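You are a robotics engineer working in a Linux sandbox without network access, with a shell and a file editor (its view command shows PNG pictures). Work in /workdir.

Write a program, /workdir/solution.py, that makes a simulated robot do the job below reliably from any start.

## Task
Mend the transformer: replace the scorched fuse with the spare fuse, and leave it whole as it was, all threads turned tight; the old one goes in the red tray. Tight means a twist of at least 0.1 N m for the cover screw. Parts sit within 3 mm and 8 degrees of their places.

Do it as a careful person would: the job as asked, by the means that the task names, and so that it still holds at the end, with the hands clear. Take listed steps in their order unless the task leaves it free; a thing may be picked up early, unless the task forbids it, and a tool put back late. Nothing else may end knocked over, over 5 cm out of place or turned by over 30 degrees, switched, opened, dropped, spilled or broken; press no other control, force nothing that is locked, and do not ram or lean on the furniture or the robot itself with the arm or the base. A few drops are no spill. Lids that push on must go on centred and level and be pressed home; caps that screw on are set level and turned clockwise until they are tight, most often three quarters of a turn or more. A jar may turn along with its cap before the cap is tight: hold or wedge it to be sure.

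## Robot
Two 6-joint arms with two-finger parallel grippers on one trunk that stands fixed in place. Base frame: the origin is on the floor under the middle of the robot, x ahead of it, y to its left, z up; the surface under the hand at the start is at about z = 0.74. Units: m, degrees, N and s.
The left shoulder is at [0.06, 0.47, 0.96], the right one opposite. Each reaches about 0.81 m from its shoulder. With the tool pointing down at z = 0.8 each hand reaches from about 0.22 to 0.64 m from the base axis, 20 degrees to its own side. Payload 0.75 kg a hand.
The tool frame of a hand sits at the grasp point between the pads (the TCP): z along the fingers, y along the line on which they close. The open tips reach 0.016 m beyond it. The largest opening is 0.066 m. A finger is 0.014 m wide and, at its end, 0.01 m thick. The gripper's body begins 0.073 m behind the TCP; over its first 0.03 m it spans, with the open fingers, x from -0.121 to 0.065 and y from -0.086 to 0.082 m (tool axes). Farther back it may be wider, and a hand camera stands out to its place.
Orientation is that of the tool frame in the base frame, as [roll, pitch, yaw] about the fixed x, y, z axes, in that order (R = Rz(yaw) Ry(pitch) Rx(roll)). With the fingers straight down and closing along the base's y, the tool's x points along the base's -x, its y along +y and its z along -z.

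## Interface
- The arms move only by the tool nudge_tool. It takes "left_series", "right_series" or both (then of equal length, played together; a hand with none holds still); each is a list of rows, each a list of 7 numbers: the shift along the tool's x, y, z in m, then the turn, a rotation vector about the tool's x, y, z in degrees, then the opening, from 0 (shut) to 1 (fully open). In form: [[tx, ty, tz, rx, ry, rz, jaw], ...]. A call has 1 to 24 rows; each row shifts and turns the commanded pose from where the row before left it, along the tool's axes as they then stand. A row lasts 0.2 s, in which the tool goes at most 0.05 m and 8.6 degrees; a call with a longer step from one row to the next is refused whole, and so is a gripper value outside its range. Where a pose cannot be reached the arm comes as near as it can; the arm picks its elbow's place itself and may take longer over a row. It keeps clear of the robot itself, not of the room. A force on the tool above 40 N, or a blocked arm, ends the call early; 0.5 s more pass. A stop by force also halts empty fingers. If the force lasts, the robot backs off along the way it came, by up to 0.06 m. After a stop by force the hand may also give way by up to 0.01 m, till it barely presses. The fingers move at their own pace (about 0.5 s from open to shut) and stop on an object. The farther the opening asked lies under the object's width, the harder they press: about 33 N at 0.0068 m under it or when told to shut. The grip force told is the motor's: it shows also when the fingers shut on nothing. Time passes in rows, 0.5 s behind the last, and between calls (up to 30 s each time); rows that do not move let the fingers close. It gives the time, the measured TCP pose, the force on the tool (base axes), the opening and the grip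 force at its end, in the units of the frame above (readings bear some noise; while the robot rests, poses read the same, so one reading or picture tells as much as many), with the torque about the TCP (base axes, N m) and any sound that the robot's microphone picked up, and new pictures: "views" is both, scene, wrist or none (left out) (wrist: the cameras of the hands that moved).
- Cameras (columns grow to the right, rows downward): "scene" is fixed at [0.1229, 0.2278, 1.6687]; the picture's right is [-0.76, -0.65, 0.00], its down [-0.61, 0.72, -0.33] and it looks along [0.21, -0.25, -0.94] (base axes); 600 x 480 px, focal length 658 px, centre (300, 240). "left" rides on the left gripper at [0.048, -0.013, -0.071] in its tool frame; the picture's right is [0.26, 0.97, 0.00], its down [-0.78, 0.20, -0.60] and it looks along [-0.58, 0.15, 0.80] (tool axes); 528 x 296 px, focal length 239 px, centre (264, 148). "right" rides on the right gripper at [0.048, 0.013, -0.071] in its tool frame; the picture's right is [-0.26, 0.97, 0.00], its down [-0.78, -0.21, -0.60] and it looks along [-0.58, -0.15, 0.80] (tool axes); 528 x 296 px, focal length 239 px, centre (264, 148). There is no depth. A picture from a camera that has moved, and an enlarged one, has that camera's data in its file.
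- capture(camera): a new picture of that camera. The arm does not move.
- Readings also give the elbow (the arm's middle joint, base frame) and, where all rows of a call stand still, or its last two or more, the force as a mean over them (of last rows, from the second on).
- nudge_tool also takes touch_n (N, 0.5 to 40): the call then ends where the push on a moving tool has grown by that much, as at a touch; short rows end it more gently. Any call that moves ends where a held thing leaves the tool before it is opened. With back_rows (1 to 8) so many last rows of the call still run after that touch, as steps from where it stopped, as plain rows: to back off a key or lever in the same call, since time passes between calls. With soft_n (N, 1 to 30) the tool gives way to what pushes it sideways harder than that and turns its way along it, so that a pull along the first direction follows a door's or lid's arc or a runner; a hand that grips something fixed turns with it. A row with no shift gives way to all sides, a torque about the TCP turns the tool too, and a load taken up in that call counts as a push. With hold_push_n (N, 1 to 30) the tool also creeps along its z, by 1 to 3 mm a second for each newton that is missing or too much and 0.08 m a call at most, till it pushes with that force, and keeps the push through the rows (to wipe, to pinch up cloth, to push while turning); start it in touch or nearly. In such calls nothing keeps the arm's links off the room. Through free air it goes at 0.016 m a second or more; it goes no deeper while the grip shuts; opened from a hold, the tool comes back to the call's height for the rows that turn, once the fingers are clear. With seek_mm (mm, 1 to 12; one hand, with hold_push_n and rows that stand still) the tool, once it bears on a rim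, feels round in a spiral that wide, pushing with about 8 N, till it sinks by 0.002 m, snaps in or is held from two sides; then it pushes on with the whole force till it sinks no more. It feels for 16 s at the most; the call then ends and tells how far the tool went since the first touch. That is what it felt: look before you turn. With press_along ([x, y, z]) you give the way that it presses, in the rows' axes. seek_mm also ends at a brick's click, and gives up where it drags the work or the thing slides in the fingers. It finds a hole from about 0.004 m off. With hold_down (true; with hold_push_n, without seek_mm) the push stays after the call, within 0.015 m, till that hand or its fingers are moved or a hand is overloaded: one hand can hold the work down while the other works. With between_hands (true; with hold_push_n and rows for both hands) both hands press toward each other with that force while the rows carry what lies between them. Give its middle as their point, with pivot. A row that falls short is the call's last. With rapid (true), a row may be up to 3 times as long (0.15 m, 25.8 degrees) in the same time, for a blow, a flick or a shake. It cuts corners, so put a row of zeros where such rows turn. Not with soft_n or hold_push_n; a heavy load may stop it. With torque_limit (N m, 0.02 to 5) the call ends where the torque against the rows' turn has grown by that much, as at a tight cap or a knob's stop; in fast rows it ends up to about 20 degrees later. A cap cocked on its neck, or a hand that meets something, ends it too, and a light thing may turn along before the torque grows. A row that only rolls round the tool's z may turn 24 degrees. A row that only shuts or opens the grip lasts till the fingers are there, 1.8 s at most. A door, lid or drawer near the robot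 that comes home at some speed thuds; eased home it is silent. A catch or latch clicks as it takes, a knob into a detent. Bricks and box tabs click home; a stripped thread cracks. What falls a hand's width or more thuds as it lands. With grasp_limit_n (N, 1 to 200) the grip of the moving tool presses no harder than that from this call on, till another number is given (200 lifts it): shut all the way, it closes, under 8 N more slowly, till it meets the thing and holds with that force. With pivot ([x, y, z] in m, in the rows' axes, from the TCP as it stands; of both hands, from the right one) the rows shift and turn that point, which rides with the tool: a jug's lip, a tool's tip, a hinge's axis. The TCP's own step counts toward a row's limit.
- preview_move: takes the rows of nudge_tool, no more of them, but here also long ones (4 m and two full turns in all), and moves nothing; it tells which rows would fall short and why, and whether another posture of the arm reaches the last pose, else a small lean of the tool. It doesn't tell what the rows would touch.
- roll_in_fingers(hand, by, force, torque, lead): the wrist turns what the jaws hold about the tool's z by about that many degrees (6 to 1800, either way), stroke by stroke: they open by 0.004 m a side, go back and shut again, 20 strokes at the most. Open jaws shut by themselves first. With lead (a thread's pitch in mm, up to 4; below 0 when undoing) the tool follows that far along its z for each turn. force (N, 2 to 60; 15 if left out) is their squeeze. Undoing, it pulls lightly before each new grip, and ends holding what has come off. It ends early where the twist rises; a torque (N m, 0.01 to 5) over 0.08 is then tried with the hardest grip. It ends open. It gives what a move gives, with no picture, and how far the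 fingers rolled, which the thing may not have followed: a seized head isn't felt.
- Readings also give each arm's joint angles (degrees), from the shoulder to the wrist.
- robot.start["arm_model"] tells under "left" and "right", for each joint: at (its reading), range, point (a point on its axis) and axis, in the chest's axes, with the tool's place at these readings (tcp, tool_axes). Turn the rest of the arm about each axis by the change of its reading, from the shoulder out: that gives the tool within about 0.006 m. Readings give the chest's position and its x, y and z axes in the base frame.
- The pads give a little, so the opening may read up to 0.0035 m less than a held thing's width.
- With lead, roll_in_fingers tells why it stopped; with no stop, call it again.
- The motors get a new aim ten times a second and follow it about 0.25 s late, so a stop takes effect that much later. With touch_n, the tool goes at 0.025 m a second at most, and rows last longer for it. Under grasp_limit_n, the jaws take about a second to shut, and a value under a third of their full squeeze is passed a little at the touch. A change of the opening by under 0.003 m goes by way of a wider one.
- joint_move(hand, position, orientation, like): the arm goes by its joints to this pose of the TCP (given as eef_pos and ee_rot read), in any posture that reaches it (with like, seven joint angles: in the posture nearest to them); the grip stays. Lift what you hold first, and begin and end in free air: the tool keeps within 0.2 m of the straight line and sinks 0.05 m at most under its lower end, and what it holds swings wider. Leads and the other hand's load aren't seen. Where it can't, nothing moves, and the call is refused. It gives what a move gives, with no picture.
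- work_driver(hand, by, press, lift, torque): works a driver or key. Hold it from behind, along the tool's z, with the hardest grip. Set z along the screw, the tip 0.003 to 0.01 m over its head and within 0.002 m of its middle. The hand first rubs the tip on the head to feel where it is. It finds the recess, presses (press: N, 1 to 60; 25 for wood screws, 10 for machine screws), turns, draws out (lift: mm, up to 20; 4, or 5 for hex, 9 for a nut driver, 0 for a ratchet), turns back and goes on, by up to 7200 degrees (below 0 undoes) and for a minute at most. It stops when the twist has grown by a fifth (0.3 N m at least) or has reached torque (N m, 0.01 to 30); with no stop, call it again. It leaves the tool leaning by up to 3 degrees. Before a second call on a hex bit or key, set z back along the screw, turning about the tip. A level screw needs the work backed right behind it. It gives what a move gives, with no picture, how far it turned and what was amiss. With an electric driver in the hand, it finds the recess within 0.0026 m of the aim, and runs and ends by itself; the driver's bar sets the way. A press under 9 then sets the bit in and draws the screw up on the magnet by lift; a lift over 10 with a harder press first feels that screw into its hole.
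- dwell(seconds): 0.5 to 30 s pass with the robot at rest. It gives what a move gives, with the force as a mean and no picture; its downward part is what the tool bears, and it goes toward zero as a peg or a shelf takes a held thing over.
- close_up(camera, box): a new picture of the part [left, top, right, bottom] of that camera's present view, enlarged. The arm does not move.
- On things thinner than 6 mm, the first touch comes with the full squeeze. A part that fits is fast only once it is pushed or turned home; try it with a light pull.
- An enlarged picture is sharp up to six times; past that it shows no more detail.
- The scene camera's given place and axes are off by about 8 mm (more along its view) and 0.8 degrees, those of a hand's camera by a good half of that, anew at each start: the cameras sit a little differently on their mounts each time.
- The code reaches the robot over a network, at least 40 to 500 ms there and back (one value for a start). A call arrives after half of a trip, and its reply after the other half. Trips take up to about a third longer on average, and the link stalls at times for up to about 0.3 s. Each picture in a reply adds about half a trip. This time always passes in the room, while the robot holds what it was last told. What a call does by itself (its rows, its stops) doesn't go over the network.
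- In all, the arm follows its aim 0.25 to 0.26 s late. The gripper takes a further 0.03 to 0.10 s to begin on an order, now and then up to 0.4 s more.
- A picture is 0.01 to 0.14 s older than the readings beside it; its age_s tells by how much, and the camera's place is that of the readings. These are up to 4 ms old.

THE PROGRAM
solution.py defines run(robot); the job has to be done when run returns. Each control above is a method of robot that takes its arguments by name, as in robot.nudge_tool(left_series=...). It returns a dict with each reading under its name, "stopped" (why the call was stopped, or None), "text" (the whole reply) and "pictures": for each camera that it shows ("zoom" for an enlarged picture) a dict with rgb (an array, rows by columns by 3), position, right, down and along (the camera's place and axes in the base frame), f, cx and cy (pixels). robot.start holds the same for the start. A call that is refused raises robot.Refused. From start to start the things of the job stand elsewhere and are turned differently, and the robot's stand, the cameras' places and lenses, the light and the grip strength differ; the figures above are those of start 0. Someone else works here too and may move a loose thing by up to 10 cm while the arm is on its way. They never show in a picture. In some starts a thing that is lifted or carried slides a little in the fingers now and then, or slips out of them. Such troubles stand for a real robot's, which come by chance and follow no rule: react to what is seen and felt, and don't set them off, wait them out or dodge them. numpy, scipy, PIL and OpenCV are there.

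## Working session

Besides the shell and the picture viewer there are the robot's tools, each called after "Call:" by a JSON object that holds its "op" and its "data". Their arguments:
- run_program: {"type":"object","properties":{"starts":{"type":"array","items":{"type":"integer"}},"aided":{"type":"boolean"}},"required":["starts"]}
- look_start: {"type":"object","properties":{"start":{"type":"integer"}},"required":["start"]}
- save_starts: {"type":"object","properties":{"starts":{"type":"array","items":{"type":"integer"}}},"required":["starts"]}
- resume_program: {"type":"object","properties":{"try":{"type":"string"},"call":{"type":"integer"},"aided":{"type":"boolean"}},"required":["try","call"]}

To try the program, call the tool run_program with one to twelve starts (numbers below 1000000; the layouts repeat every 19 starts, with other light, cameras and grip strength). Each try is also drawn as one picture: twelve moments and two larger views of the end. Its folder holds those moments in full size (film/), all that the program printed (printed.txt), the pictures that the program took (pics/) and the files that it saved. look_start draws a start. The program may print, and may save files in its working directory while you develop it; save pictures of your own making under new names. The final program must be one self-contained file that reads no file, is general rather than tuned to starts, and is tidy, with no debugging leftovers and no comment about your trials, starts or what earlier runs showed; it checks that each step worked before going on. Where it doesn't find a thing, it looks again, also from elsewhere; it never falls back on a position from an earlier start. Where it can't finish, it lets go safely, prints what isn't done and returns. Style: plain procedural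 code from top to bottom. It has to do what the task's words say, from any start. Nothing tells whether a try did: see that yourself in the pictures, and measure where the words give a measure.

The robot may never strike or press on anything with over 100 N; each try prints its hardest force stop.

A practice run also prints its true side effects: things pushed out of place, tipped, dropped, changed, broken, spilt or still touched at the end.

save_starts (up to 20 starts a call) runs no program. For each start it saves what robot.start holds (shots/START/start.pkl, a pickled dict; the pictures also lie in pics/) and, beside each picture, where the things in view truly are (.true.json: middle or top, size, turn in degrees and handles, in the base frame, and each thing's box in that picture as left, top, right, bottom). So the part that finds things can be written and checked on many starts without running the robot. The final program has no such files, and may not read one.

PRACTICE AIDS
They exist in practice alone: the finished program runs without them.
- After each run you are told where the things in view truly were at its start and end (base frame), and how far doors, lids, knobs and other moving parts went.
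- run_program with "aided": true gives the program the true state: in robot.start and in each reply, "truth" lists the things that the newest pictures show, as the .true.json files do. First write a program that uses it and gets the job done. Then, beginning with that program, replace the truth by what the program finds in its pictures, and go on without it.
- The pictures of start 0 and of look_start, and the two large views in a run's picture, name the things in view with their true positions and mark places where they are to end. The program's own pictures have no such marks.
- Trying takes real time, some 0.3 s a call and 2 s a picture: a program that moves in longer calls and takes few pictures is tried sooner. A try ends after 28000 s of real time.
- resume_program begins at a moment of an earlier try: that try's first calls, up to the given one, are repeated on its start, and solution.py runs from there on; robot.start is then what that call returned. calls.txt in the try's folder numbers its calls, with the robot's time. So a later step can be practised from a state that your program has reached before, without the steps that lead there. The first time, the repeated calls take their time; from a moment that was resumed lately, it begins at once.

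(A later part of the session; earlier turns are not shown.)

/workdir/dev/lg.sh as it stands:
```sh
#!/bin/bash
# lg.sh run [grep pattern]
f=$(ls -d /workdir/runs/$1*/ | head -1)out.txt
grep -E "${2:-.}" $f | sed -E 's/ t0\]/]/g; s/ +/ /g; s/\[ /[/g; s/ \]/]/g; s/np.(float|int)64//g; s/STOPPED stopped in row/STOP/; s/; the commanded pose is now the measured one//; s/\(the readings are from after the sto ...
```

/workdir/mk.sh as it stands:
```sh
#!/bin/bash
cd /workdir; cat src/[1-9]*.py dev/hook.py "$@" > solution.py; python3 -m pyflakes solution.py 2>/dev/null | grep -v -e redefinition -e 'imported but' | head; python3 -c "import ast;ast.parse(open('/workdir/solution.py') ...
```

```bash
cd /workdir && cat src/77_stray.py
```

```text
# ---------------------------------------------------------------- a screw that has fallen out of the cover

# Its pose is a level frame on the surface under its head, with x away from the shaft.
LYING, SLANT = 76, 38  # degrees: its axis from the vertical when on its side, and the hand's lean to take it so
RESTING = {LYING: 5.8 * MM, 0: 14 * MM, 180: 2 * MM}  # the height of the head's middle for each tilt it may rest at


def on_cover(point):
    return point[2] > S["place"]["cover"][2, 3] - 0.028


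def bare(view, point):
    """Where the view shows the surface of the point: the cover's top, or the table with nothing on it."""
    mask = np.zeros_like(view["hidden"])
    if on_cover(point):
        fill_hull(mask, project(view, at(S["place"]["cover"], corners(-62, 62, -24, 24, 0, 8) * MM)))
        return (mask > 0) & (view["hidden"] == 0)
    for name, X in S["place"].items():
        for x0, x1, half, top in BOXES[name]:
            fill_hull(mask, project(view, at(level(X[:2, 3], TABLE, heading(X)), corners(x0, x1, -half, half, 0, top))))
    return (mask | view["hidden"]) == 0


def without_hole(view):
    """The view with the cover's dark hole painted over."""
    near = shape_mask(view, S["place"]["cover"], [dict(points=prism(6.5, 0, 0) * MM)]) > 0
    light = view["traits"][..., 1]
    if not near.any():
        return view
    hole = cv2.dilate((near & (light < 0.6 * np.percentile(light[near], 70))).astype(np.uint8), np.ones((7, 7), np.uint8))
    picture = dict(view, rgb=cv2.inpaint(np.ascontiguousarray(view["rgb"], np.uint8), hole, 3, cv2.INPAINT_TELEA))
    return dict(make_view(picture, view["camera"]), hidden=view["hidden"], tool=view["tool"])


def match_screw(view, detail, centre, floor, scale):
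    """Try the screw's outline round a pixel, in every way that it may rest: sharp edges, smooth ground outside
    and fine detail all over the inside. scale: pixels to a millimetre. Returns the score, the tilt and the pose."""
    grid = np.arange(-4.4, 4.5, 0.4) * scale
    offsets, best = np.array([(u, v) for u in grid for v in grid]), (-9.0,)
    for tilt, yaw in [(0, 0), (180, 0)] + [(LYING, yaw) for yaw in range(0, 360, 10)]:
        model, middle = placed(SCREW, turn(y=tilt)), at(turn(y=tilt), [0, 0, -4 * MM])
        for z in floor + RESTING[tilt] + np.array([-0.03, 0, 0.03]) * view["f"] / scale * MM:
            X = shift(*ground(view, centre, z + middle[2])) @ turn(z=yaw) @ shift(*-middle)
            points, normals, _ = contours(view, X, model, scale, everywhere=True)
            uv, near, far = project(view, at(X, points)) + offsets[:, None], max(1, 0.35 * scale), 1.8 * scale
            edge = contrast(*(sample(view["traits"], uv + d * normals) for d in (-near, near)), np.zeros(2))
            inside, outside = (sample(detail, uv + d * normals) for d in (-far, far))
            score = (np.minimum(edge / 0.12, 1) + 0.15 * inside - 1.2 * outside).mean(1)
            if score.max() > best[0]:
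                head = ground(view, project(view, X[:3, 3]) + offsets[score.argmax()], z)
                best = (score.max(), tilt, level(head, z, yaw), model)
    score, tilt, X, model = best
    core = cv2.erode(shape_mask(view, X, model), np.ones((int(2 * scale) + 1,) * 2, np.uint8)) > 0
    return score * (core.any() and np.percentile(detail[core], 25) > 0.3), tilt, X @ shift(z=-RESTING[tilt])


def spot_screw(view, point, radius):
    """The best match for the screw among the patches of fine detail near a point of its surface."""
    view = without_hole(view) if on_cover(point) else view
    scale = view["f"] / at(inv(view["camera"]), point)[2] * MM

    def blur(image, mm):
        return cv2.GaussianBlur(image, (0, 0), max(0.7, mm * scale))

    light = np.log(blur(view["rgb"].astype(np.float32).mean(2), 0.18) + 25)
    detail = blur(np.minimum(abs(light - blur(light, 0.6)) / 0.05, 1) * ~colour_mask(view, "red"), 0.4)
    pixel = np.dstack(np.indices(detail.shape)[::-1])
    patch = blur(detail, 3.5) - 1.3 * blur(detail, 9)
    patch *= bare(view, point) & (norm(pixel - project(view, point), axis=2) < radius / MM * scale)
    matches = [(0.0, 0, None)]
    while patch.max() > 0.08 and len(matches) < 4:
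        centre = pixel.reshape(-1, 2)[patch.argmax()]
        patch *= norm(pixel - centre, axis=2) > 12 * scale
        matches.append(match_screw(view, detail, centre, point[2], scale))
    best = max(matches, key=lambda match: match[0])  #D
    say("spot", best[0], best[1], best[2] if best[2] is None else (best[2][:3, 3] * 1e3, round(heading(best[2]))), tr("screw"))  #D
    if best[2] is not None: note(model=placed(SCREW, shift(z=RESTING[best[1]]) @ turn(y=best[1])), X=best[2], point=point, radius=radius, place=dict(S["place"]))  #D
    return max(matches, key=lambda match: match[0])


def screw_grip(pitch=0):
    """The fingertips across the head, just above the surface."""
    return shift(z=RESTING[LYING]) @ DOWN @ turn(y=-pitch) @ shift(-3.5 * MM, 0, -(10.7 + 0.07 * abs(pitch)) * MM)


def ease_at_screw(hand, T):
    """As ease, with a toll for a wrist that is nearly straight or bent far."""
    wrist = at(T, [0, 0, -0.2])
    bend = np.degrees(np.arccos(unit(wrist - elbow(hand, T)) @ T[:3, 2]))
    toll = 2e-3 * max(0.0, abs(bend - 70) - 40) + 1e-3 * max(0.0, abs(wrist_roll(hand, T)) - 125)
    return ease(hand, T, ["cover"] * int(on_cover(T[:3, 3]))) - toll


def eye_screw(hand, point):
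    """A close look at the screw near a point of its surface."""
    if on_cover(point):
        point = np.r_[point[:2], pinpoint(hand, "cover", COVER, 0.03, square_up=True)[2, 3]]
    return spot_screw(close_view(hand, point, 0.06), point, 0.025)


def find_screw(hand):
    """Look over the cover's top, then over the table round the cover and the base. Returns the tilt and the pose."""
    cover, base = (S["place"][name][:3, 3] for name in ("cover", "base"))
    grid = np.array([(x, y, cover[2] - 55 * MM) for x in np.arange(0.23, free_spots(hand)[2] + 0.02, 0.06)
                     for y in np.arange(-0.6, 0.6, 0.08)])
    away = np.minimum(norm((grid - cover)[:, :2], axis=1), norm((grid - base)[:, :2], axis=1))
    for point in [cover, *grid[np.argsort(away)[:(away < 0.2).sum()]]]:
        pose = past_trunk(viewpoint(hand, point), point)
        if ease(hand, pose) > -0.02:
            travel(hand, pose, OPEN)
            if on_cover(point):
                point = pinpoint(hand, "cover", COVER, 0.03)[:3, 3]
            score, _, X = spot_screw(close_view(hand, point, 0.11), point, 0.07)
            if score > 0.35:
                pose = max((shift(*X[:3, 3] + [0, 0, 0.065]) @ turn(z=yaw) @ screw_grip() for yaw in range(0, 360, 30)),
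                           key=lambda T: ease_at_screw(hand, T))
                if ease_at_screw(hand, pose) > 0:
                    travel(hand, pose, OPEN)
                    score, tilt, X = eye_screw(hand, X[:3, 3])
                    if score > 0.35:
                        return tilt, X
    raise Failed("cannot find the cover screw")


def bear_down(hand, rows, **options):
    """Creep straight down until the leaning hand, or what it holds, bears."""
    play(hand, [(STILL, S["jaw"][hand])] * rows, hold_push_n=2, press_along=list(-tool(hand)[2, :3]), **options)


def shut_on_screw(hand, least):
    play(hand, [(STILL, 0.3), (STILL, 0.2), (STILL, SHUT)])
    say("shut", st(hand))  #D
    rise_by(hand, 0.03)
    if not least < width(hand) < 17 * MM:
        raise Failed("the fingers missed the cover screw")


def bring_screw_to_cover(hand, tilt, X):
    """Bring the screw just above the cover, facing the way in which the hand can best take it at a slant.
    One that stands is tipped over on the way."""
    lean_before, lean_after = (0, 0) if tilt == LYING else (-15, SLANT + 4)
    yaws = (0, 180) if tilt == LYING else range(0, 360, 30)
    yaw = max(yaws, key=lambda a: min(0.012, ease_at_screw(hand, X @ turn(z=a) @ screw_grip(lean_before))) - 1e-5 * a)
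    grip = turn(z=yaw) @ screw_grip(lean_before)
    say("relay screw", tilt, yaw, ease_at_screw(hand, X @ grip))  #D
    if ease_at_screw(hand, X @ grip) < -0.004:
        raise Failed("the cover screw is out of reach")
    travel(hand, shift(z=0.04) @ X @ grip, AJAR, ignore=["cover"] * int(on_cover(X[:3, 3])))
    for height in (0.02, 0.004):
        score, _, Y = eye_screw(hand, X[:3, 3])
        X = level(Y[:2, 3], Y[2, 3], heading(X)) if score > 0.3 else X
        settle(hand, shift(z=height) @ X @ grip, 2 * MM)
    bear_down(hand, 5)
    play(hand, [(inv(tool(hand)) @ shift(z=2 * MM) @ tool(hand), AJAR)])
    shut_on_screw(hand, 4 * MM)
    grip = turn(z=yaw * (tilt == LYING)) @ screw_grip(lean_after)
    spot = max((shift(x) @ turn(z=a) for x in (-0.025, 0.025) for a in range(0, 360, 15)), key=lambda P: min(
        ease_at_screw(hand, S["place"]["cover"] @ P @ grip) + 0.02, ease_at_screw(hand, S["place"]["cover"] @ P @ screw_grip(SLANT))))
    travel(hand, shift(z=0.04) @ S["place"]["cover"] @ spot @ grip)
    settle(hand, shift(z=0.012) @ pinpoint(hand, "cover", COVER, 0.04) @ spot @ grip, 2 * MM)


def take_screw(hand, X):
    """Pick the screw off the cover with the hand leaning back over its head; returns its pose in the tool's frame."""
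    spot, grip = inv(S["place"]["cover"]) @ X, screw_grip(SLANT)
    spot[2, 3] = 0.0
    travel(hand, shift(z=0.035) @ X @ grip, AJAR)
    for height in (0.016, 0.005, 0.0):
        X = pinpoint(hand, "cover", COVER, 0.04 if height > 0.01 else 0.005, square_up=True) @ spot
        settle(hand, shift(z=height) @ X @ grip)
        say("slant", height, off(X @ grip, tool(hand)), st(hand))  #D
    close_view(hand, X[:3, 3], 0.04); note(model=placed(SCREW, shift(z=RESTING[LYING]) @ turn(y=LYING)), X=X)  #D
    head = at(inv(tool(hand)) @ X, [0, 0, RESTING[LYING]])
    shut_on_screw(hand, 7.5 * MM)
    return shift(head[0], 0, head[2]) @ turn(y=SLANT - LYING) @ DOWN


def put_screw_in(hand, held):
    """Lean the hand the other way, so that the screw stands upright, and feel its tip into the cover's hole."""
    def aim(height):
        return S["place"]["cover"] @ shift(z=RESTING[0] + height) @ turn(z=yaw) @ inv(held)

    def tip():
        return at(inv(S["place"]["cover"]) @ tool(hand) @ held, [0, 0, -RESTING[0]])

    yaw = max(range(0, 360, 15), key=lambda a: ease_at_screw(hand, S["place"]["cover"] @ turn(z=a) @ shift(z=0.006) @ inv(held)))
    say("insert", yaw, ease_at_screw(hand, aim(0)), wrist_roll(hand, aim(0)))  #D
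    travel(hand, aim(0.03))
    pinpoint(hand, "cover", COVER, 0.04, square_up=True)
    for feel in ({}, dict(seek_mm=4), dict(seek_mm=4)):
        settle(hand, aim(6 * MM))
        cover = pinpoint(hand, "cover", COVER, 0.005, square_up=True)
        offset = find_head(hand, cover, tip()[2] + 12 * MM, True)[2] - tip()[:2]
        held[:3, 3] += tool(hand)[:3, :3].T @ cover[:3, :2] @ offset
        sink(hand, aim(2 * MM), 0.6 * MM)
        say("over hole", offset * 1e3, tip() * 1e3, st(hand), tr("screw", "cover"))  #D
        bear_down(hand, 8, **feel)
        say([l[:200] for l in S["now"]["text"].split("\n") if "touch" in l or "felt" in l])  #D
        pinpoint(hand, "cover", COVER, 0.015)
        say("sought", tip() * 1e3, st(hand), tr("screw", "cover"))  #D
        if tip()[2] < -2 * MM:
            return


def set_screw_down(hand):
    if S["jaw"][hand] == SHUT and width(hand) > 4 * MM:
        bear_down(hand, 15)
    play(hand, [(STILL, max(S["jaw"][hand], opening)) for opening in (0.2, NARROW, AJAR)])
    rise_by(hand, 0.04)


def restore_screw(hand):
    """See to it that the screw hangs in the parked cover."""
    for _ in range(6):
        approach(hand, "cover", cover_grip(hand))
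        if not screw_astray(hand, 0.0):
            return
        tilt, X = find_screw(hand)
        try:
            if tilt == LYING and on_cover(X[:3, 3]) and ease_at_screw(hand, X @ screw_grip(SLANT)) > 0.003:
                put_screw_in(hand, take_screw(hand, X))
            else:
                bring_screw_to_cover(hand, tilt, X)
        finally:
            set_screw_down(hand)
    raise Failed("the cover screw does not go back in its hole")
```

Call:
{"op": "run_program", "data": {"starts": [19,21,22,24,25,27], "aided": true}}

```text
start 19: the program ran to its end; ended at 501 s after 282 calls; force stops 0; side effects: none; picture: runs/055_start19/film.png
truly, at the start (base frame, m): transformer base middle [0.259, -0.012, 0.768], turned -103.0 degrees; blue transformer cover middle [0.262, 0.002, 0.772], turned -103.0 degrees; spare fuse middle [0.212, 0.216, 0.764], turned -86.0 degrees; cover screw middle [0.262, 0.002, 0.796], turned -103.0 degrees; red tray top [0.369, -0.012, 0.744], turned 95.0 degrees; orange screwdriver middle [0.416, -0.214, 0.85], turned -70.0 degrees; wooden tool stand middle [0.414, -0.21, 0.773], turned -65.0 degrees; red tray middle [0.369, -0.012, 0.752], turned 95.0 degrees; wooden fuse rest middle [0.214, 0.198, 0.751], turned -86.0 degrees; transformer leaflet middle [0.616, 0.048, 0.873], turned -91.0 degrees
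truly, at the end (base frame, m): transformer base middle [0.259, -0.014, 0.768], turned -103.0 degrees; blue transformer cover middle [0.346, 0.221, 0.767], turned -89.0 degrees; spare fuse middle [0.212, 0.216, 0.764], turned -86.0 degrees; cover screw middle [0.347, 0.221, 0.791], turned -40.0 degrees; scorched fuse middle [0.254, -0.036, 0.772], turned -103.0 degrees; red tray top [0.369, -0.012, 0.744], turned 95.0 degrees; orange screwdriver middle [0.416, -0.214, 0.85], turned -70.0 degrees; wooden fuse rest middle [0.214, 0.198, 0.751], turned -86.0 degrees; wooden tool stand middle [0.414, -0.21, 0.773], turned -65.0 degrees

start 21: the program ran to its end; ended at 865 s after 430 calls; force stops 0; side effects: none; picture: runs/055_start21/film.png
truly, at the start (base frame, m): transformer base middle [0.3, -0.183, 0.768], turned -86.0 degrees; blue transformer cover middle [0.299, -0.169, 0.772], turned -86.0 degrees; spare fuse middle [0.225, 0.092, 0.764], turned -90.0 degrees; cover screw middle [0.299, -0.169, 0.796], turned -86.0 degrees; red tray top [0.357, -0.023, 0.744], turned -18.0 degrees; red tray middle [0.357, -0.023, 0.752], turned -18.0 degrees; orange screwdriver middle [0.432, -0.26, 0.85], turned -77.0 degrees; wooden fuse rest middle [0.225, 0.074, 0.751], turned -90.0 degrees; wooden tool stand middle [0.431, -0.255, 0.773], turned -71.0 degrees; transformer leaflet middle [0.662, -0.046, 0.873], turned -88.0 degrees
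truly, at the end (base frame, m): transformer base middle [0.3, -0.186, 0.768], turned -86.0 degrees; blue transformer cover middle [0.285, -0.339, 0.767], turned -101.0 degrees; spare fuse middle [0.225, 0.092, 0.764], turned -90.0 degrees; cover screw middle [0.284, -0.339, 0.791], turned 135.0 degrees; scorched fuse middle [0.302, -0.209, 0.772], turned -86.0 degrees; red tray top [0.357, -0.023, 0.744], turned -18.0 degrees; orange screwdriver middle [0.432, -0.26, 0.85], turned -77.0 degrees; wooden tool stand middle [0.431, -0.255, 0.773], turned -71.0 degrees; wooden fuse rest middle [0.225, 0.074, 0.751], turned -90.0 degrees; brown mailer right inner wall middle [0.295, 0.681, 0.741], turned to 0.0 degrees (shut 90.0, open 0.0)
truly, parts that move: brown mailer right inner wall turns from 90 (shut) to 0 (open) degrees: 0 at the start, 0 to 0 on the way, 0 at the end
_restore: the cover is not where it was
_restore: the cover is not where it was

start 22: the program ran to its end; ended at 930 s after 563 calls; force stops 0; side effects: trafo screw on the floor; picture: runs/055_start22/film.png
truly, at the start (base frame, m): transformer base middle [0.349, -0.131, 0.768], turned -126.0 degrees; blue transformer cover middle [0.357, -0.12, 0.772], turned -126.0 degrees; spare fuse middle [0.291, 0.144, 0.764], turned -82.0 degrees; cover screw middle [0.357, -0.12, 0.796], turned -126.0 degrees; red tray top [0.392, 0.099, 0.744], turned -173.0 degrees; orange screwdriver middle [0.461, -0.312, 0.85], turned -128.0 degrees; red tray middle [0.392, 0.099, 0.752], turned -173.0 degrees; wooden fuse rest middle [0.294, 0.127, 0.751], turned -82.0 degrees; wooden tool stand middle [0.465, -0.307, 0.773], turned -122.0 degrees; transformer leaflet middle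 [0.66, -0.127, 0.873], turned -97.0 degrees
truly, at the end (base frame, m): transformer base middle [0.35, -0.13, 0.768], turned -126.0 degrees; blue transformer cover middle [0.313, -0.308, 0.767], turned -109.0 degrees; spare fuse middle [0.291, 0.144, 0.764], turned -82.0 degrees; cover screw middle [-0.26, -0.396, 0.004], turned 33.0 degrees; scorched fuse middle [0.336, -0.149, 0.772], turned -126.0 degrees; red tray top [0.392, 0.099, 0.744], turned -173.0 degrees; orange screwdriver middle [0.461, -0.312, 0.85], turned -128.0 degrees; wooden tool stand middle [0.465, -0.307, 0.773], turned -122.0 degrees; wooden fuse rest middle [0.294, 0.127, 0.751], turned -82.0 degrees; red tray middle [0.392, 0.099, 0.752], turned -173.0 degrees; cream cord switch middle [0.47, 0.6, 0.748], turned -20.0 degrees
_restore: the fingers missed the cover screw
_restore: the fingers missed the cover screw
_restore: cannot find the cover screw
_restore: cannot find the cover screw
_restore: cannot find the cover screw
_restore: cannot find the cover screw
Not done: restore

start 24: the program ran to its end; ended at 1150 s after 570 calls; force stops 2, the hardest at 46 N; side effects: none; picture: runs/055_start24/film.png
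truly, at the start (base frame, m): transformer base middle [0.529, -0.142, 0.768], turned -79.0 degrees; blue transformer cover middle [0.526, -0.128, 0.772], turned -79.0 degrees; spare fuse middle [0.369, 0.029, 0.764], turned -69.0 degrees; cover screw middle [0.526, -0.128, 0.796], turned -79.0 degrees; red tray top [0.54, 0.08, 0.744], turned -90.0 degrees; orange screwdriver middle [0.43, -0.324, 0.85], turned -134.0 degrees; wooden fuse rest middle [0.376, 0.013, 0.751], turned -69.0 degrees; wooden tool stand middle [0.433, -0.32, 0.773], turned -128.0 degrees; red tray middle [0.54, 0.08, 0.752], turned -90.0 degrees
truly, at the end (base frame, m): transformer base middle [0.53, -0.14, 0.768], turned -79.0 degrees; blue transformer cover middle [0.429, -0.168, 0.767], turned -79.0 degrees; spare fuse middle [0.375, 0.031, 0.764], turned -68.0 degrees; cover screw middle [0.54, -0.225, 0.747], turned -11.0 degrees; scorched fuse middle [0.535, -0.162, 0.772], turned -79.0 degrees; red tray top [0.54, 0.08, 0.744], turned -90.0 degrees; orange screwdriver middle [0.435, -0.325, 0.85], turned -122.0 degrees; wooden tool stand middle [0.433, -0.32, 0.773], turned -128.0 degrees
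truly, parts that move: brown mailer right inner wall turns from 90 (shut) to 0 (open) degrees: 0 at the start, 0 to 0 on the way, 0 at the end; brown mailer right front ear turns from 90 (shut) to 0 (open) degrees: -0 at the start, -0 to -0 on the way, -0 at the end; brown mailer right outer wall turns from 90 (shut) to 0 (open) degrees: -0 at the start, -0 to -0 on the way, -0 at the end
find_things: cannot find the rest
_restore: the fingers missed the cover screw
_restore: cannot find the cover screw
_restore: cannot find the cover screw
_restore: the fingers missed the cover screw
_restore: the cover screw is out of reach
_restore: the fingers missed the cover screw
Not done: restore

start 25: the program ran to its end; ended at 575 s after 319 calls; force stops 0; side effects: none; picture: runs/055_start25/film.png
truly, at the start (base frame, m): transformer base middle [0.356, -0.281, 0.768], turned -75.0 degrees; blue transformer cover middle [0.353, -0.268, 0.772], turned -75.0 degrees; spare fuse middle [0.402, 0.047, 0.764], turned -105.0 degrees; cover screw middle [0.353, -0.268, 0.796], turned -75.0 degrees; red tray top [0.451, -0.096, 0.744], turned -19.0 degrees; wooden fuse rest middle [0.398, 0.03, 0.751], turned -105.0 degrees; orange screwdriver middle [0.506, -0.328, 0.85], turned -71.0 degrees; red tray middle [0.451, -0.096, 0.752], turned -19.0 degrees; wooden tool stand middle [0.504, -0.323, 0.773], turned -65.0 degrees
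truly, at the end (base frame, m): transformer base middle [0.358, -0.283, 0.768], turned -75.0 degrees; blue transformer cover middle [0.337, -0.448, 0.767], turned -89.0 degrees; spare fuse middle [0.402, 0.047, 0.764], turned -105.0 degrees; cover screw middle [0.337, -0.447, 0.791], turned -119.0 degrees; scorched fuse middle [0.364, -0.306, 0.772], turned -75.0 degrees; red tray top [0.451, -0.096, 0.744], turned -19.0 degrees; orange screwdriver middle [0.506, -0.328, 0.85], turned -71.0 degrees; wooden tool stand middle [0.504, -0.323, 0.773], turned -65.0 degrees; brown mailer right inner wall middle [0.395, 0.581, 0.741], turned to 0.0 degrees (shut 90.0, open 0.0); brown mailer right wall top middle [0.395, 0.62, 0.741], turned to 0.0 degrees (shut 90.0, open 0.0); red tray middle [0.451, -0.096, 0.752], turned -19.0 degrees; brown mailer right front ear middle [0.298, 0.672, 0.741], turned to -0.0 degrees (shut 90.0, open 0.0)
truly, parts that move: brown mailer right inner wall turns from 90 (shut) to 0 (open) degrees: 0 at the start, 0 to 0 on the way, 0 at the end; brown mailer right wall top turns from 90 (shut) to 0 (open) degrees: 0 at the start, 0 to 0 on the way, 0 at the end; brown mailer right front ear turns from 90 (shut) to 0 (open) degrees: -0 at the start, -0 to -0 on the way, -0 at the end

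start 27: the program ran to its end; ended at 770 s after 399 calls; force stops 0; side effects: none; picture: runs/055_start27/film.png
truly, at the start (base frame, m): transformer base middle [0.295, -0.054, 0.768], turned -95.0 degrees; blue transformer cover middle [0.296, -0.04, 0.772], turned -95.0 degrees; spare fuse middle [0.425, 0.104, 0.764], turned -76.0 degrees; cover screw middle [0.296, -0.04, 0.796], turned -95.0 degrees; red tray top [0.412, -0.072, 0.744], turned 70.0 degrees; orange screwdriver middle [0.376, -0.316, 0.85], turned -84.0 degrees; wooden tool stand middle [0.375, -0.311, 0.773], turned -78.0 degrees; red tray middle [0.412, -0.072, 0.752], turned 70.0 degrees; wooden fuse rest middle [0.43, 0.087, 0.751], turned -76.0 degrees; transformer leaflet middle [0.74, -0.047, 0.873], turned -85.0 degrees
truly, at the end (base frame, m): transformer base middle [0.304, -0.054, 0.768], turned -89.0 degrees; blue transformer cover middle [0.348, -0.202, 0.767], turned -23.0 degrees; spare fuse middle [0.425, 0.104, 0.764], turned -76.0 degrees; cover screw middle [0.253, -0.115, 0.748], turned -41.0 degrees; scorched fuse middle [0.305, -0.077, 0.772], turned -89.0 degrees; red tray top [0.412, -0.072, 0.744], turned 70.0 degrees; orange screwdriver middle [0.374, -0.317, 0.85], turned -60.0 degrees; wooden tool stand middle [0.375, -0.311, 0.773], turned -78.0 degrees
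open_transformer: the cover slipped out of the fingers
_restore: the cover screw is out of reach
_restore: the cover screw is out of reach
_restore: the cover screw is out of reach
_restore: the cover screw is out of reach
_restore: the cover screw is out of reach
_restore: the cover screw is out of reach
Not done: restore
```

```bash
cd /workdir && for s in 22 24 27; do echo == $s; dev/lg.sh 055_start$s 'LOST|spot|relay screw|slant|shut|insert|over hole|sought|RESTORED|TROUBLE|STOP' 230 | cut -c1-230 | awk '/LOST/{f=1} f' | head -32; done
```

```text
== 22
171 t295 LOST [.32 -.26 .79] .014 [screw [.317, -.274, .799] y30 t76] [cover [.305, -.298, .767] y-112] [base [.35, -.13, .768] y-126]
179 t304 spot .625 76 (array([326.13, -274.79, 784.41]), -60) [screw [.317, -.274, .799] y30 t76]
182 t308 spot .532 76 (array([327.97, -275.75, 788.63]), -60) [screw [.317, -.274, .799] y30 t76]
182 t308 relay screw 76 0 .037
185 t314 spot .615 76 (array([322.75, -273.57, 789.38]), -60) [screw [.317, -.274, .799] y30 t76]
189 t319 spot .658 76 (array([323.18, -273.29, 789.84]), -60) [screw [.317, -.274, .799] y30 t76]
194 t328 shut F=[1.6, 1.4, .4] Tz=-.04 w=9.3 
209 t348 spot .597 76 (array([297.99, -314.58, 791.89]), -130) [screw [.299, -.314, .799] y-23 t76]
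212 t352 spot .587 76 (array([300.03, -313.82, 788.98]), -130) [screw [.299, -.314, .799] y-23 t76]
216 t361 slant .016 [-8.5 -.1 -11.5 .1 .2 -.1] F=[1.8, 2.2, 1.7] Tz=-.14 w=26.2 
218 t363 slant .005 [-3.3 .6 -3.9 -.1 . .2] F=[.8, -.7, 3.3] Tz=0.01 w=26.2 
222 t367 slant .0 [.8 .6 .3 -.1 .1 .5] F=[-7.6, -1.6, 9.2] Tz=-.17 w=25.7 
224 t368 shut F=[-2.9, -.8, 5.8] Tz=-.05 w=0.0 
227 t374 TROUBLE _restore the fingers missed the cover screw [cover [.321, -.301, .767] y-109] [base [.35, -.13, .768] y-126] [screw [.342, -.243, .799] y-130 t76] [spare [.291, .144, .764] y-82 t9] [scorched [.336, -.149, .772] y
237 t386 spot .686 76 (array([342.56, -236.51, 791.76]), 150) [screw [.342, -.243, .799] y-130 t76]
240 t390 spot .575 76 (array([342.47, -235.75, 791.52]), 150) [screw [.342, -.243, .799] y-130 t76]
245 t401 slant .016 [-8.8 -1.1 -11.9 -.1 -. -.3] F=[-1.5, -3.4, 1.9] Tz=0.06 w=25.7 
248 t404 slant .005 [-3.1 .2 -4. -.2 . .1] F=[-3.4, -3.9, 2.1] Tz=-.15 w=25.7 
250 t405 slant .0 [-.2 .7 -.2 -.3 .1 .1] F=[-3.2, -4.9, 2.4] Tz=0.06 w=25.7 
252 t407 shut F=[-1.5, .4, 2.0] Tz=-.18 w=9.3 
253 t409 insert 15 .029 128.309
264 t425 over hole [-1.16 .59] [.72 -1.31 -.45] F=[-5.0, -1.1, 4.1] Tz=-.12 w=9.3 [screw [.325, -.297, .803] y119 t10] [cover [.324, -.297, .767] y-110]
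266 t428 sought [.2 .52 -1.19] F=[-6.3, -.6, 6.4] Tz=-.17 w=9.3 [screw [.325, -.297, .803] y119 t9] [cover [.324, -.297, .767] y-110]
274 t438 over hole [.2 .73] [.9 -3.12 3.15] F=[4.1, -.5, -5.2] Tz=0.23 w=9.3 [screw [.329, -.298, .807] y119 t9] [cover [.324, -.297, .767] y-110]
276 t457 sought [-7.06 .27 -4.7] F=[8.7, 2.3, 5.2] Tz=0.2 w=9.4 [screw [.332, -.306, .802] y127 t46] [cover [.328, -.31, .767] y-111]
288 t478 spot .567 76 (array([328.27, -299.32, 799.26]), 50) [screw [.324, -.307, .798] y131 t63]
291 t485 spot .453 180 (array([338.92, -303.19, 796.79]), 0) [screw [.324, -.307, .798] y131 t63]
291 t485 relay screw 180 240 .016
294 t491 spot .473 0 (array([332.08, -302.74, 793.04]), 0) [screw [.324, -.307, .798] y131 t63]
297 t494 spot .451 180 (array([333.34, -299.02, 789.65]), 0) [screw [.324, -.307, .798] y131 t63]
301 t501 shut F=[3.6, 2.3, 1.4] Tz=0.03 w=3.0 
304 t506 TROUBLE _restore the fingers missed the cover screw [cover [.313, -.308, .767] y-109] [base [.35, -.13, .768] y-126] [screw [-.26, -.396, .004] y33 t76] [spare [.291, .144, .764] y-82 t9] [scorched [.336, -.149, .772] y-1
== 24
206 t396 LOST [.54 -.22 .74] .05 [screw [.556, -.226, .747] y-1 t51] [cover [.429, -.168, .767] y-79] [base [.53, -.141, .768] y-80]
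214 t409 spot .0 0 None [screw [.556, -.226, .747] y-1 t51]
216 t412 spot .0 0 None [screw [.556, -.226, .747] y-1 t51]
218 t415 spot .0 0 None [screw [.556, -.226, .747] y-1 t51]
220 t417 spot .0 0 None [screw [.556, -.226, .747] y-1 t51]
222 t420 spot .0 0 None [screw [.556, -.226, .747] y-1 t51]
224 t424 spot .0 0 None [screw [.556, -.226, .747] y-1 t51]
226 t428 spot .0 0 None [screw [.556, -.226, .747] y-1 t51]
228 t431 spot .0 0 None [screw [.556, -.226, .747] y-1 t51]
230 t435 spot .0 0 None [screw [.556, -.226, .747] y-1 t51]
232 t437 spot .0 0 None [screw [.556, -.226, .747] y-1 t51]
234 t440 spot .0 0 None [screw [.556, -.226, .747] y-1 t51]
236 t443 spot .49 180 (array([546.07, -215.75, 731.1]), 0) [screw [.556, -.226, .747] y-1 t51]
238 t447 spot .388 0 (array([544.11, -218.15, 735.24]), 0) [screw [.556, -.226, .747] y-1 t51]
238 t447 relay screw 0 120 .006
241 t456 spot .266 0 (array([543.48, -212.61, 735.24]), 0) [screw [.556, -.226, .747] y-1 t51]
243 t459 spot .0 0 None [screw [.556, -.226, .747] y-1 t51]
247 t466 shut F=[-7.3, -2.8, 5.3] Tz=-.02 w=3.4 
250 t471 TROUBLE _restore the fingers missed the cover screw [cover [.429, -.168, .767] y-79] [base [.53, -.141, .768] y-80] [screw [.538, -.226, .747] y-34 t101] [spare [.369, .029, .764] y-69 t9] [scorched [.534, -.163, .772] y-
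261 t490 spot .0 0 None [screw [.538, -.226, .747] y-34 t101]
263 t493 spot .0 0 None [screw [.538, -.226, .747] y-34 t101]
265 t496 spot .0 0 None [screw [.538, -.226, .747] y-34 t101]
267 t500 spot .0 0 None [screw [.538, -.226, .747] y-34 t101]
269 t503 spot .0 0 None [screw [.538, -.226, .747] y-34 t101]
271 t506 spot .384 76 (array([528.8 , -220.36, 731.38]), -120) [screw [.538, -.226, .747] y-34 t101]
273 t512 spot .319 0 (array([526.58, -220.86, 726.91]), 0) [screw [.538, -.226, .747] y-34 t101]
275 t518 spot .0 0 None [screw [.538, -.226, .747] y-34 t101]
277 t521 spot .0 0 None [screw [.538, -.226, .747] y-34 t101]
279 t524 spot .0 0 None [screw [.538, -.226, .747] y-34 t101]
281 t526 spot .0 0 None [screw [.538, -.226, .747] y-34 t101]
283 t529 spot .0 0 None [screw [.538, -.226, .747] y-34 t101]
285 t532 spot .332 0 (array([526.46, -217.79, 731.19]), 0) [screw [.538, -.226, .747] y-34 t101]
== 27
194 t334 LOST [.25 -.12 .74] .02 [screw [.253, -.115, .748] y-41] [cover [.348, -.202, .767] y-23] [base [.304, -.054, .768] y-89]
202 t349 spot .0 0 None [screw [.253, -.115, .748] y-41]
204 t352 spot .0 0 None [screw [.253, -.115, .748] y-41]
206 t359 spot .0 0 None [screw [.253, -.115, .748] y-41]
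208 t362 spot .0 0 None [screw [.253, -.115, .748] y-41]
210 t366 spot .18 76 (array([406.22, -190.46, 732.46]), 150) [screw [.253, -.115, .748] y-41]
212 t371 spot .317 76 (array([320.89, -206.79, 732.67]), 170) [screw [.253, -.115, .748] y-41]
214 t377 spot .218 76 (array([193.57, -74.94, 746.83]), 60) [screw [.253, -.115, .748] y-41]
216 t383 spot .0 0 None [screw [.253, -.115, .748] y-41]
218 t386 spot .0 0 None [screw [.253, -.115, .748] y-41]
220 t392 spot .0 0 None [screw [.253, -.115, .748] y-41]
222 t398 spot .763 0 (array([254.68, -107.61, 739.72]), 0) [screw [.253, -.115, .748] y-41]
224 t403 spot .748 0 (array([252.56, -109.82, 739.72]), 0) [screw [.253, -.115, .748] y-41]
224 t403 relay screw 0 240 -.007
226 t408 TROUBLE _restore the cover screw is out of reach [cover [.348, -.202, .767] y-23] [base [.304, -.054, .768] y-89] [screw [.253, -.115, .748] y-41] [spare [.425, .104, .764] y-76 t9] [scorched [.305, -.077, .772] y-89] [tr
236 t424 spot .0 0 None [screw [.253, -.115, .748] y-41]
238 t428 spot .0 0 None [screw [.253, -.115, .748] y-41]
240 t432 spot .0 0 None [screw [.253, -.115, .748] y-41]
242 t434 spot .0 0 None [screw [.253, -.115, .748] y-41]
244 t438 spot .0 0 None [screw [.253, -.115, .748] y-41]
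246 t443 spot .296 180 (array([318.38, -210.29, 746.58]), 0) [screw [.253, -.115, .748] y-41]
248 t448 spot .0 0 None [screw [.253, -.115, .748] y-41]
250 t455 spot .0 0 None [screw [.253, -.115, .748] y-41]
252 t457 spot .0 0 None [screw [.253, -.115, .748] y-41]
254 t464 spot .0 0 None [screw [.253, -.115, .748] y-41]
256 t468 spot .759 0 (array([253.71, -110.23, 739.53]), 0) [screw [.253, -.115, .748] y-41]
258 t473 spot .745 0 (array([252.53, -111.8 , 739.53]), 0) [screw [.253, -.115, .748] y-41]
258 t473 relay screw 0 300 -.006
260 t478 TROUBLE _restore the cover screw is out of reach [cover [.348, -.202, .767] y-23] [base [.304, -.054, .768] y-89] [screw [.253, -.115, .748] y-41] [spare [.425, .104, .764] y-76 t9] [scorched [.305, -.077, .772] y-89] [tr
270 t494 spot .0 0 None [screw [.253, -.115, .748] y-41]
272 t498 spot .0 0 None [screw [.253, -.115, .748] y-41]
274 t502 spot .0 0 None [screw [.253, -.115, .748] y-41]
```

```bash
cd /workdir && cat dev/main.py dev/hook.py | head -90; ./mk.sh dev/main.py; cat src/90_run.py
```

```text
_run=run
@spied
def run(robot):
    import traceback
    try: _run(robot)
    except Exception as e:
        say('EXC',' < '.join(f'{f.name}:{f.lineno}' for f in traceback.extract_tb(e.__traceback__)[::-1]),repr(e)); print('EXC',repr(e))
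import pickle, time
np.set_printoptions(precision=2,suppress=True,linewidth=200)
K=np.array([1e3,1e3,1e3,57.3,57.3,57.3])
DEV=dict(n=0,truth={},views=[],n0=0)
class Spy:
    def __init__(s,r):
        s.r=r; s.start=r.start; s.Refused=r.Refused; s.see(r.start)
    def see(s,x):
        for t in x.get('truth',[]):
            if 'centre' in t: DEV['truth'][t['name']]=dict(t,n=DEV['n'])
    def __getattr__(s,k):
        f=getattr(s.r,k)
        def g(**kw):
            x=f(**kw)
            if k!='preview_move': DEV['n']+=1
            s.see(x); return x
        return g
_make_view=make_view
def make_view(picture,camera,tool=None,width=0.0):
    v=_make_view(picture,camera,tool,width); v['n']=DEV['n']+DEV['n0']
    if tool is not None or picture['rgb'].shape[0]==480: DEV['views'].append(dict(n=v['n'],picture={k:picture[k] for k in('rgb','f','cx','cy')},camera=camera,tool=tool,width=width))
    return v
def say(*a):
    with open('out.txt','a') as f: print(DEV['n']+DEV['n0'],f"t{S['now']['clock']:.0f}" if 'now' in S else '',*[round(x,3) if isinstance(x,float) else x for x in a],file=f)
def note(**kw): DEV.setdefault('notes',[]).append(dict(n=DEV['n']+DEV['n0'],**kw))
def tr(*names):
    return ' '.join(f"[{n} {t['centre']} y{t['yaw']:.0f} t{t['tilt']}{'' if t['n']>=DEV['n']-1 else ' old'}]" for n in names for k,t in DEV['truth'].items() if k.endswith(n) or k.startswith(n+' fuse'))
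def st(h): return f"F={reading(h,'force')} Tz={reading(h,'ft_torque')[2]} w={width(h)*1e3:.1f} {' '.join(S.get('sounds',[]))}"
def off(A,B): return (untwist(inv(A)@B)*K).round(1)
def mark(name,**kw):
    pickle.dump(dict(S={k:v for k,v in S.items() if k not in('robot','now')},n=DEV['n']+DEV['n0'],**kw),open(f'state_{name}.pkl','wb')); say('MARK',name)
def resume(robot,run,name):
    D=pickle.load(open(f'/workdir/runs/{run}/state_{name}.pkl','rb')); S.update(D['S']); S['robot']=robot; S['now']=robot.start; DEV['n0']=D['n']; return D
def dump(): pickle.dump(dict(views=DEV['views'],notes=DEV.get('notes',[])),open('views.pkl','wb'))
def spied(f):
    def g(robot):
        try: f(Spy(robot))
        finally: dump()
    return g
def shorts(hand):
    for l in S['now']['text'].split('\n'):
        if 'out of reach' in l: say('SHORT',hand,l[l.find('can:')+4:][:150],reading(hand,'joint angles'),reading(hand,'eef_pos'))
# ---------------------------------------------------------------- the job

def begin(robot):
    start = robot.start
    S.clear()
    S.update(robot=robot, now=start, model=start["arm_model"], sounds=[], place={}, mount={}, load={}, ground={})
    S.update(rise=0.0, misses=0, snapped=False, trunk=np.array([0.15, 0.814]), drawn={})
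    S["lens"] = {hand: {key: start["pictures"][hand][key] for key in ("f", "cx", "cy")} for hand in HANDS}
    S["jaw"] = {hand: OPEN for hand in HANDS}
    for key in ("slack", "zero", "skew"):
        S[key] = {hand: np.zeros(6) for hand in HANDS}
    S["where"] = {"cover": "base", "scorched": "clips", "spare": "rest"}
    S["home"], S["origin"] = dict(S["where"]), {}
    S["at work"], S["screw in doubt"] = set(HANDS), False


def working_hand():
    """Of the hands that reach the transformer with ease, the one nearer to the spare."""
    reach = {hand: stretch(hand, S["place"]["cover"] @ DOWN) for hand in HANDS}
    able = [hand for hand in HANDS if reach[hand] < 0.535] or [min(HANDS, key=reach.get)]
    return min(able, key=lambda hand: stretch(hand, S["place"]["spare"] @ DOWN))


def find_things(_):
    for hand in HANDS:
        move(hand, within_reach(hand, raised(tool(hand), 1.05)))
    survey(["cover", "tray", "rest", "stand"])
    S["hand"] = working_hand()
    say("hand", S["hand"])  #D


def note_loss(hand):
    """A thing has slipped out of the fingers: back to where it was taken from, or onto what lay under it."""
    name, held = S["load"].pop(hand)
    X = tool(hand) @ held
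    S["screw in doubt"] |= name == "cover"
    if name == "cover" and norm(X[:2, 3] - S["place"]["base"][:2, 3]) < 0.015:
        S["where"][name] = "base"
    elif norm(X[:2, 3] - S["place"][name][:2, 3]) < 0.015:
        S["where"][name] = S["origin"][name]
        return
    else:
        S["where"][name] = "table"
    S["place"][name] = level(X[:2, 3], THINGS[name]["z"], heading(X))


def regroup():
    """After a mishap: put down what is still held and lift the hands clear."""
    for hand in sorted(S["at work"]):
        if hand in S["load"] and not gripping(hand):
            note_loss(hand)
        if hand not in S["load"]:
            set_jaws(hand, max(S["jaw"][hand], AJAR))
        rise_by(hand, 0.045)
        if hand in S["load"] and S["load"][hand][0] == "cover":
            park_cover(hand)
        elif hand in S["load"]:
            lay_fuse(hand, relay_place(hand, hand, 0, S["load"][hand][0])[1])


def attempt(step):
    """Try a step a few times; True once it has passed its checks."""
    for count in range(6):
        try:
            if count:
                regroup()
            step(S.get("hand"))
            return True
        except (Failed, S["robot"].Refused) as trouble:
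            print(f"{step.__name__}: {trouble}")
            say("TROUBLE", step.__name__, trouble, tr("cover", "base", "screw", "spare", "scorched", "tray"))  #D
    return False


def let_go():
    """Lower whatever is still held until it bears, and open the fingers."""
    for hand in list(S["load"]):
        move(hand, shift(z=TABLE + TIPS - tool(hand)[2, 3]) @ tool(hand), step=0.005, touch_n=15)
        set_jaws(hand, OPEN)
        del S["load"][hand]
        rise_by(hand, 0.06)


def withdraw():
    for action in (regroup, let_go, clear_hands):
        try:
            action()
        except (Failed, S["robot"].Refused) as trouble:
            print(f"{action.__name__}: {trouble}")


STEPS = [(find_things, "find the things"),
         (open_transformer, "undo the screw and take the cover off"),
         (bin_old_fuse, "put the scorched fuse in the tray"),
         (fit_spare, "fit the spare fuse"),
         (close_transformer, "put the cover back"),
         (tighten_screw, "tighten the cover screw"),
         (turn_back, "leave the transformer facing as it did")]


def run(robot):
    begin(robot)
    for i, (step, _) in enumerate(STEPS):
        mark(step.__name__)  #D
        if not attempt(step):
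            print("Not done: " + "; ".join(words for _, words in STEPS[i:]))
            break
    withdraw()
```

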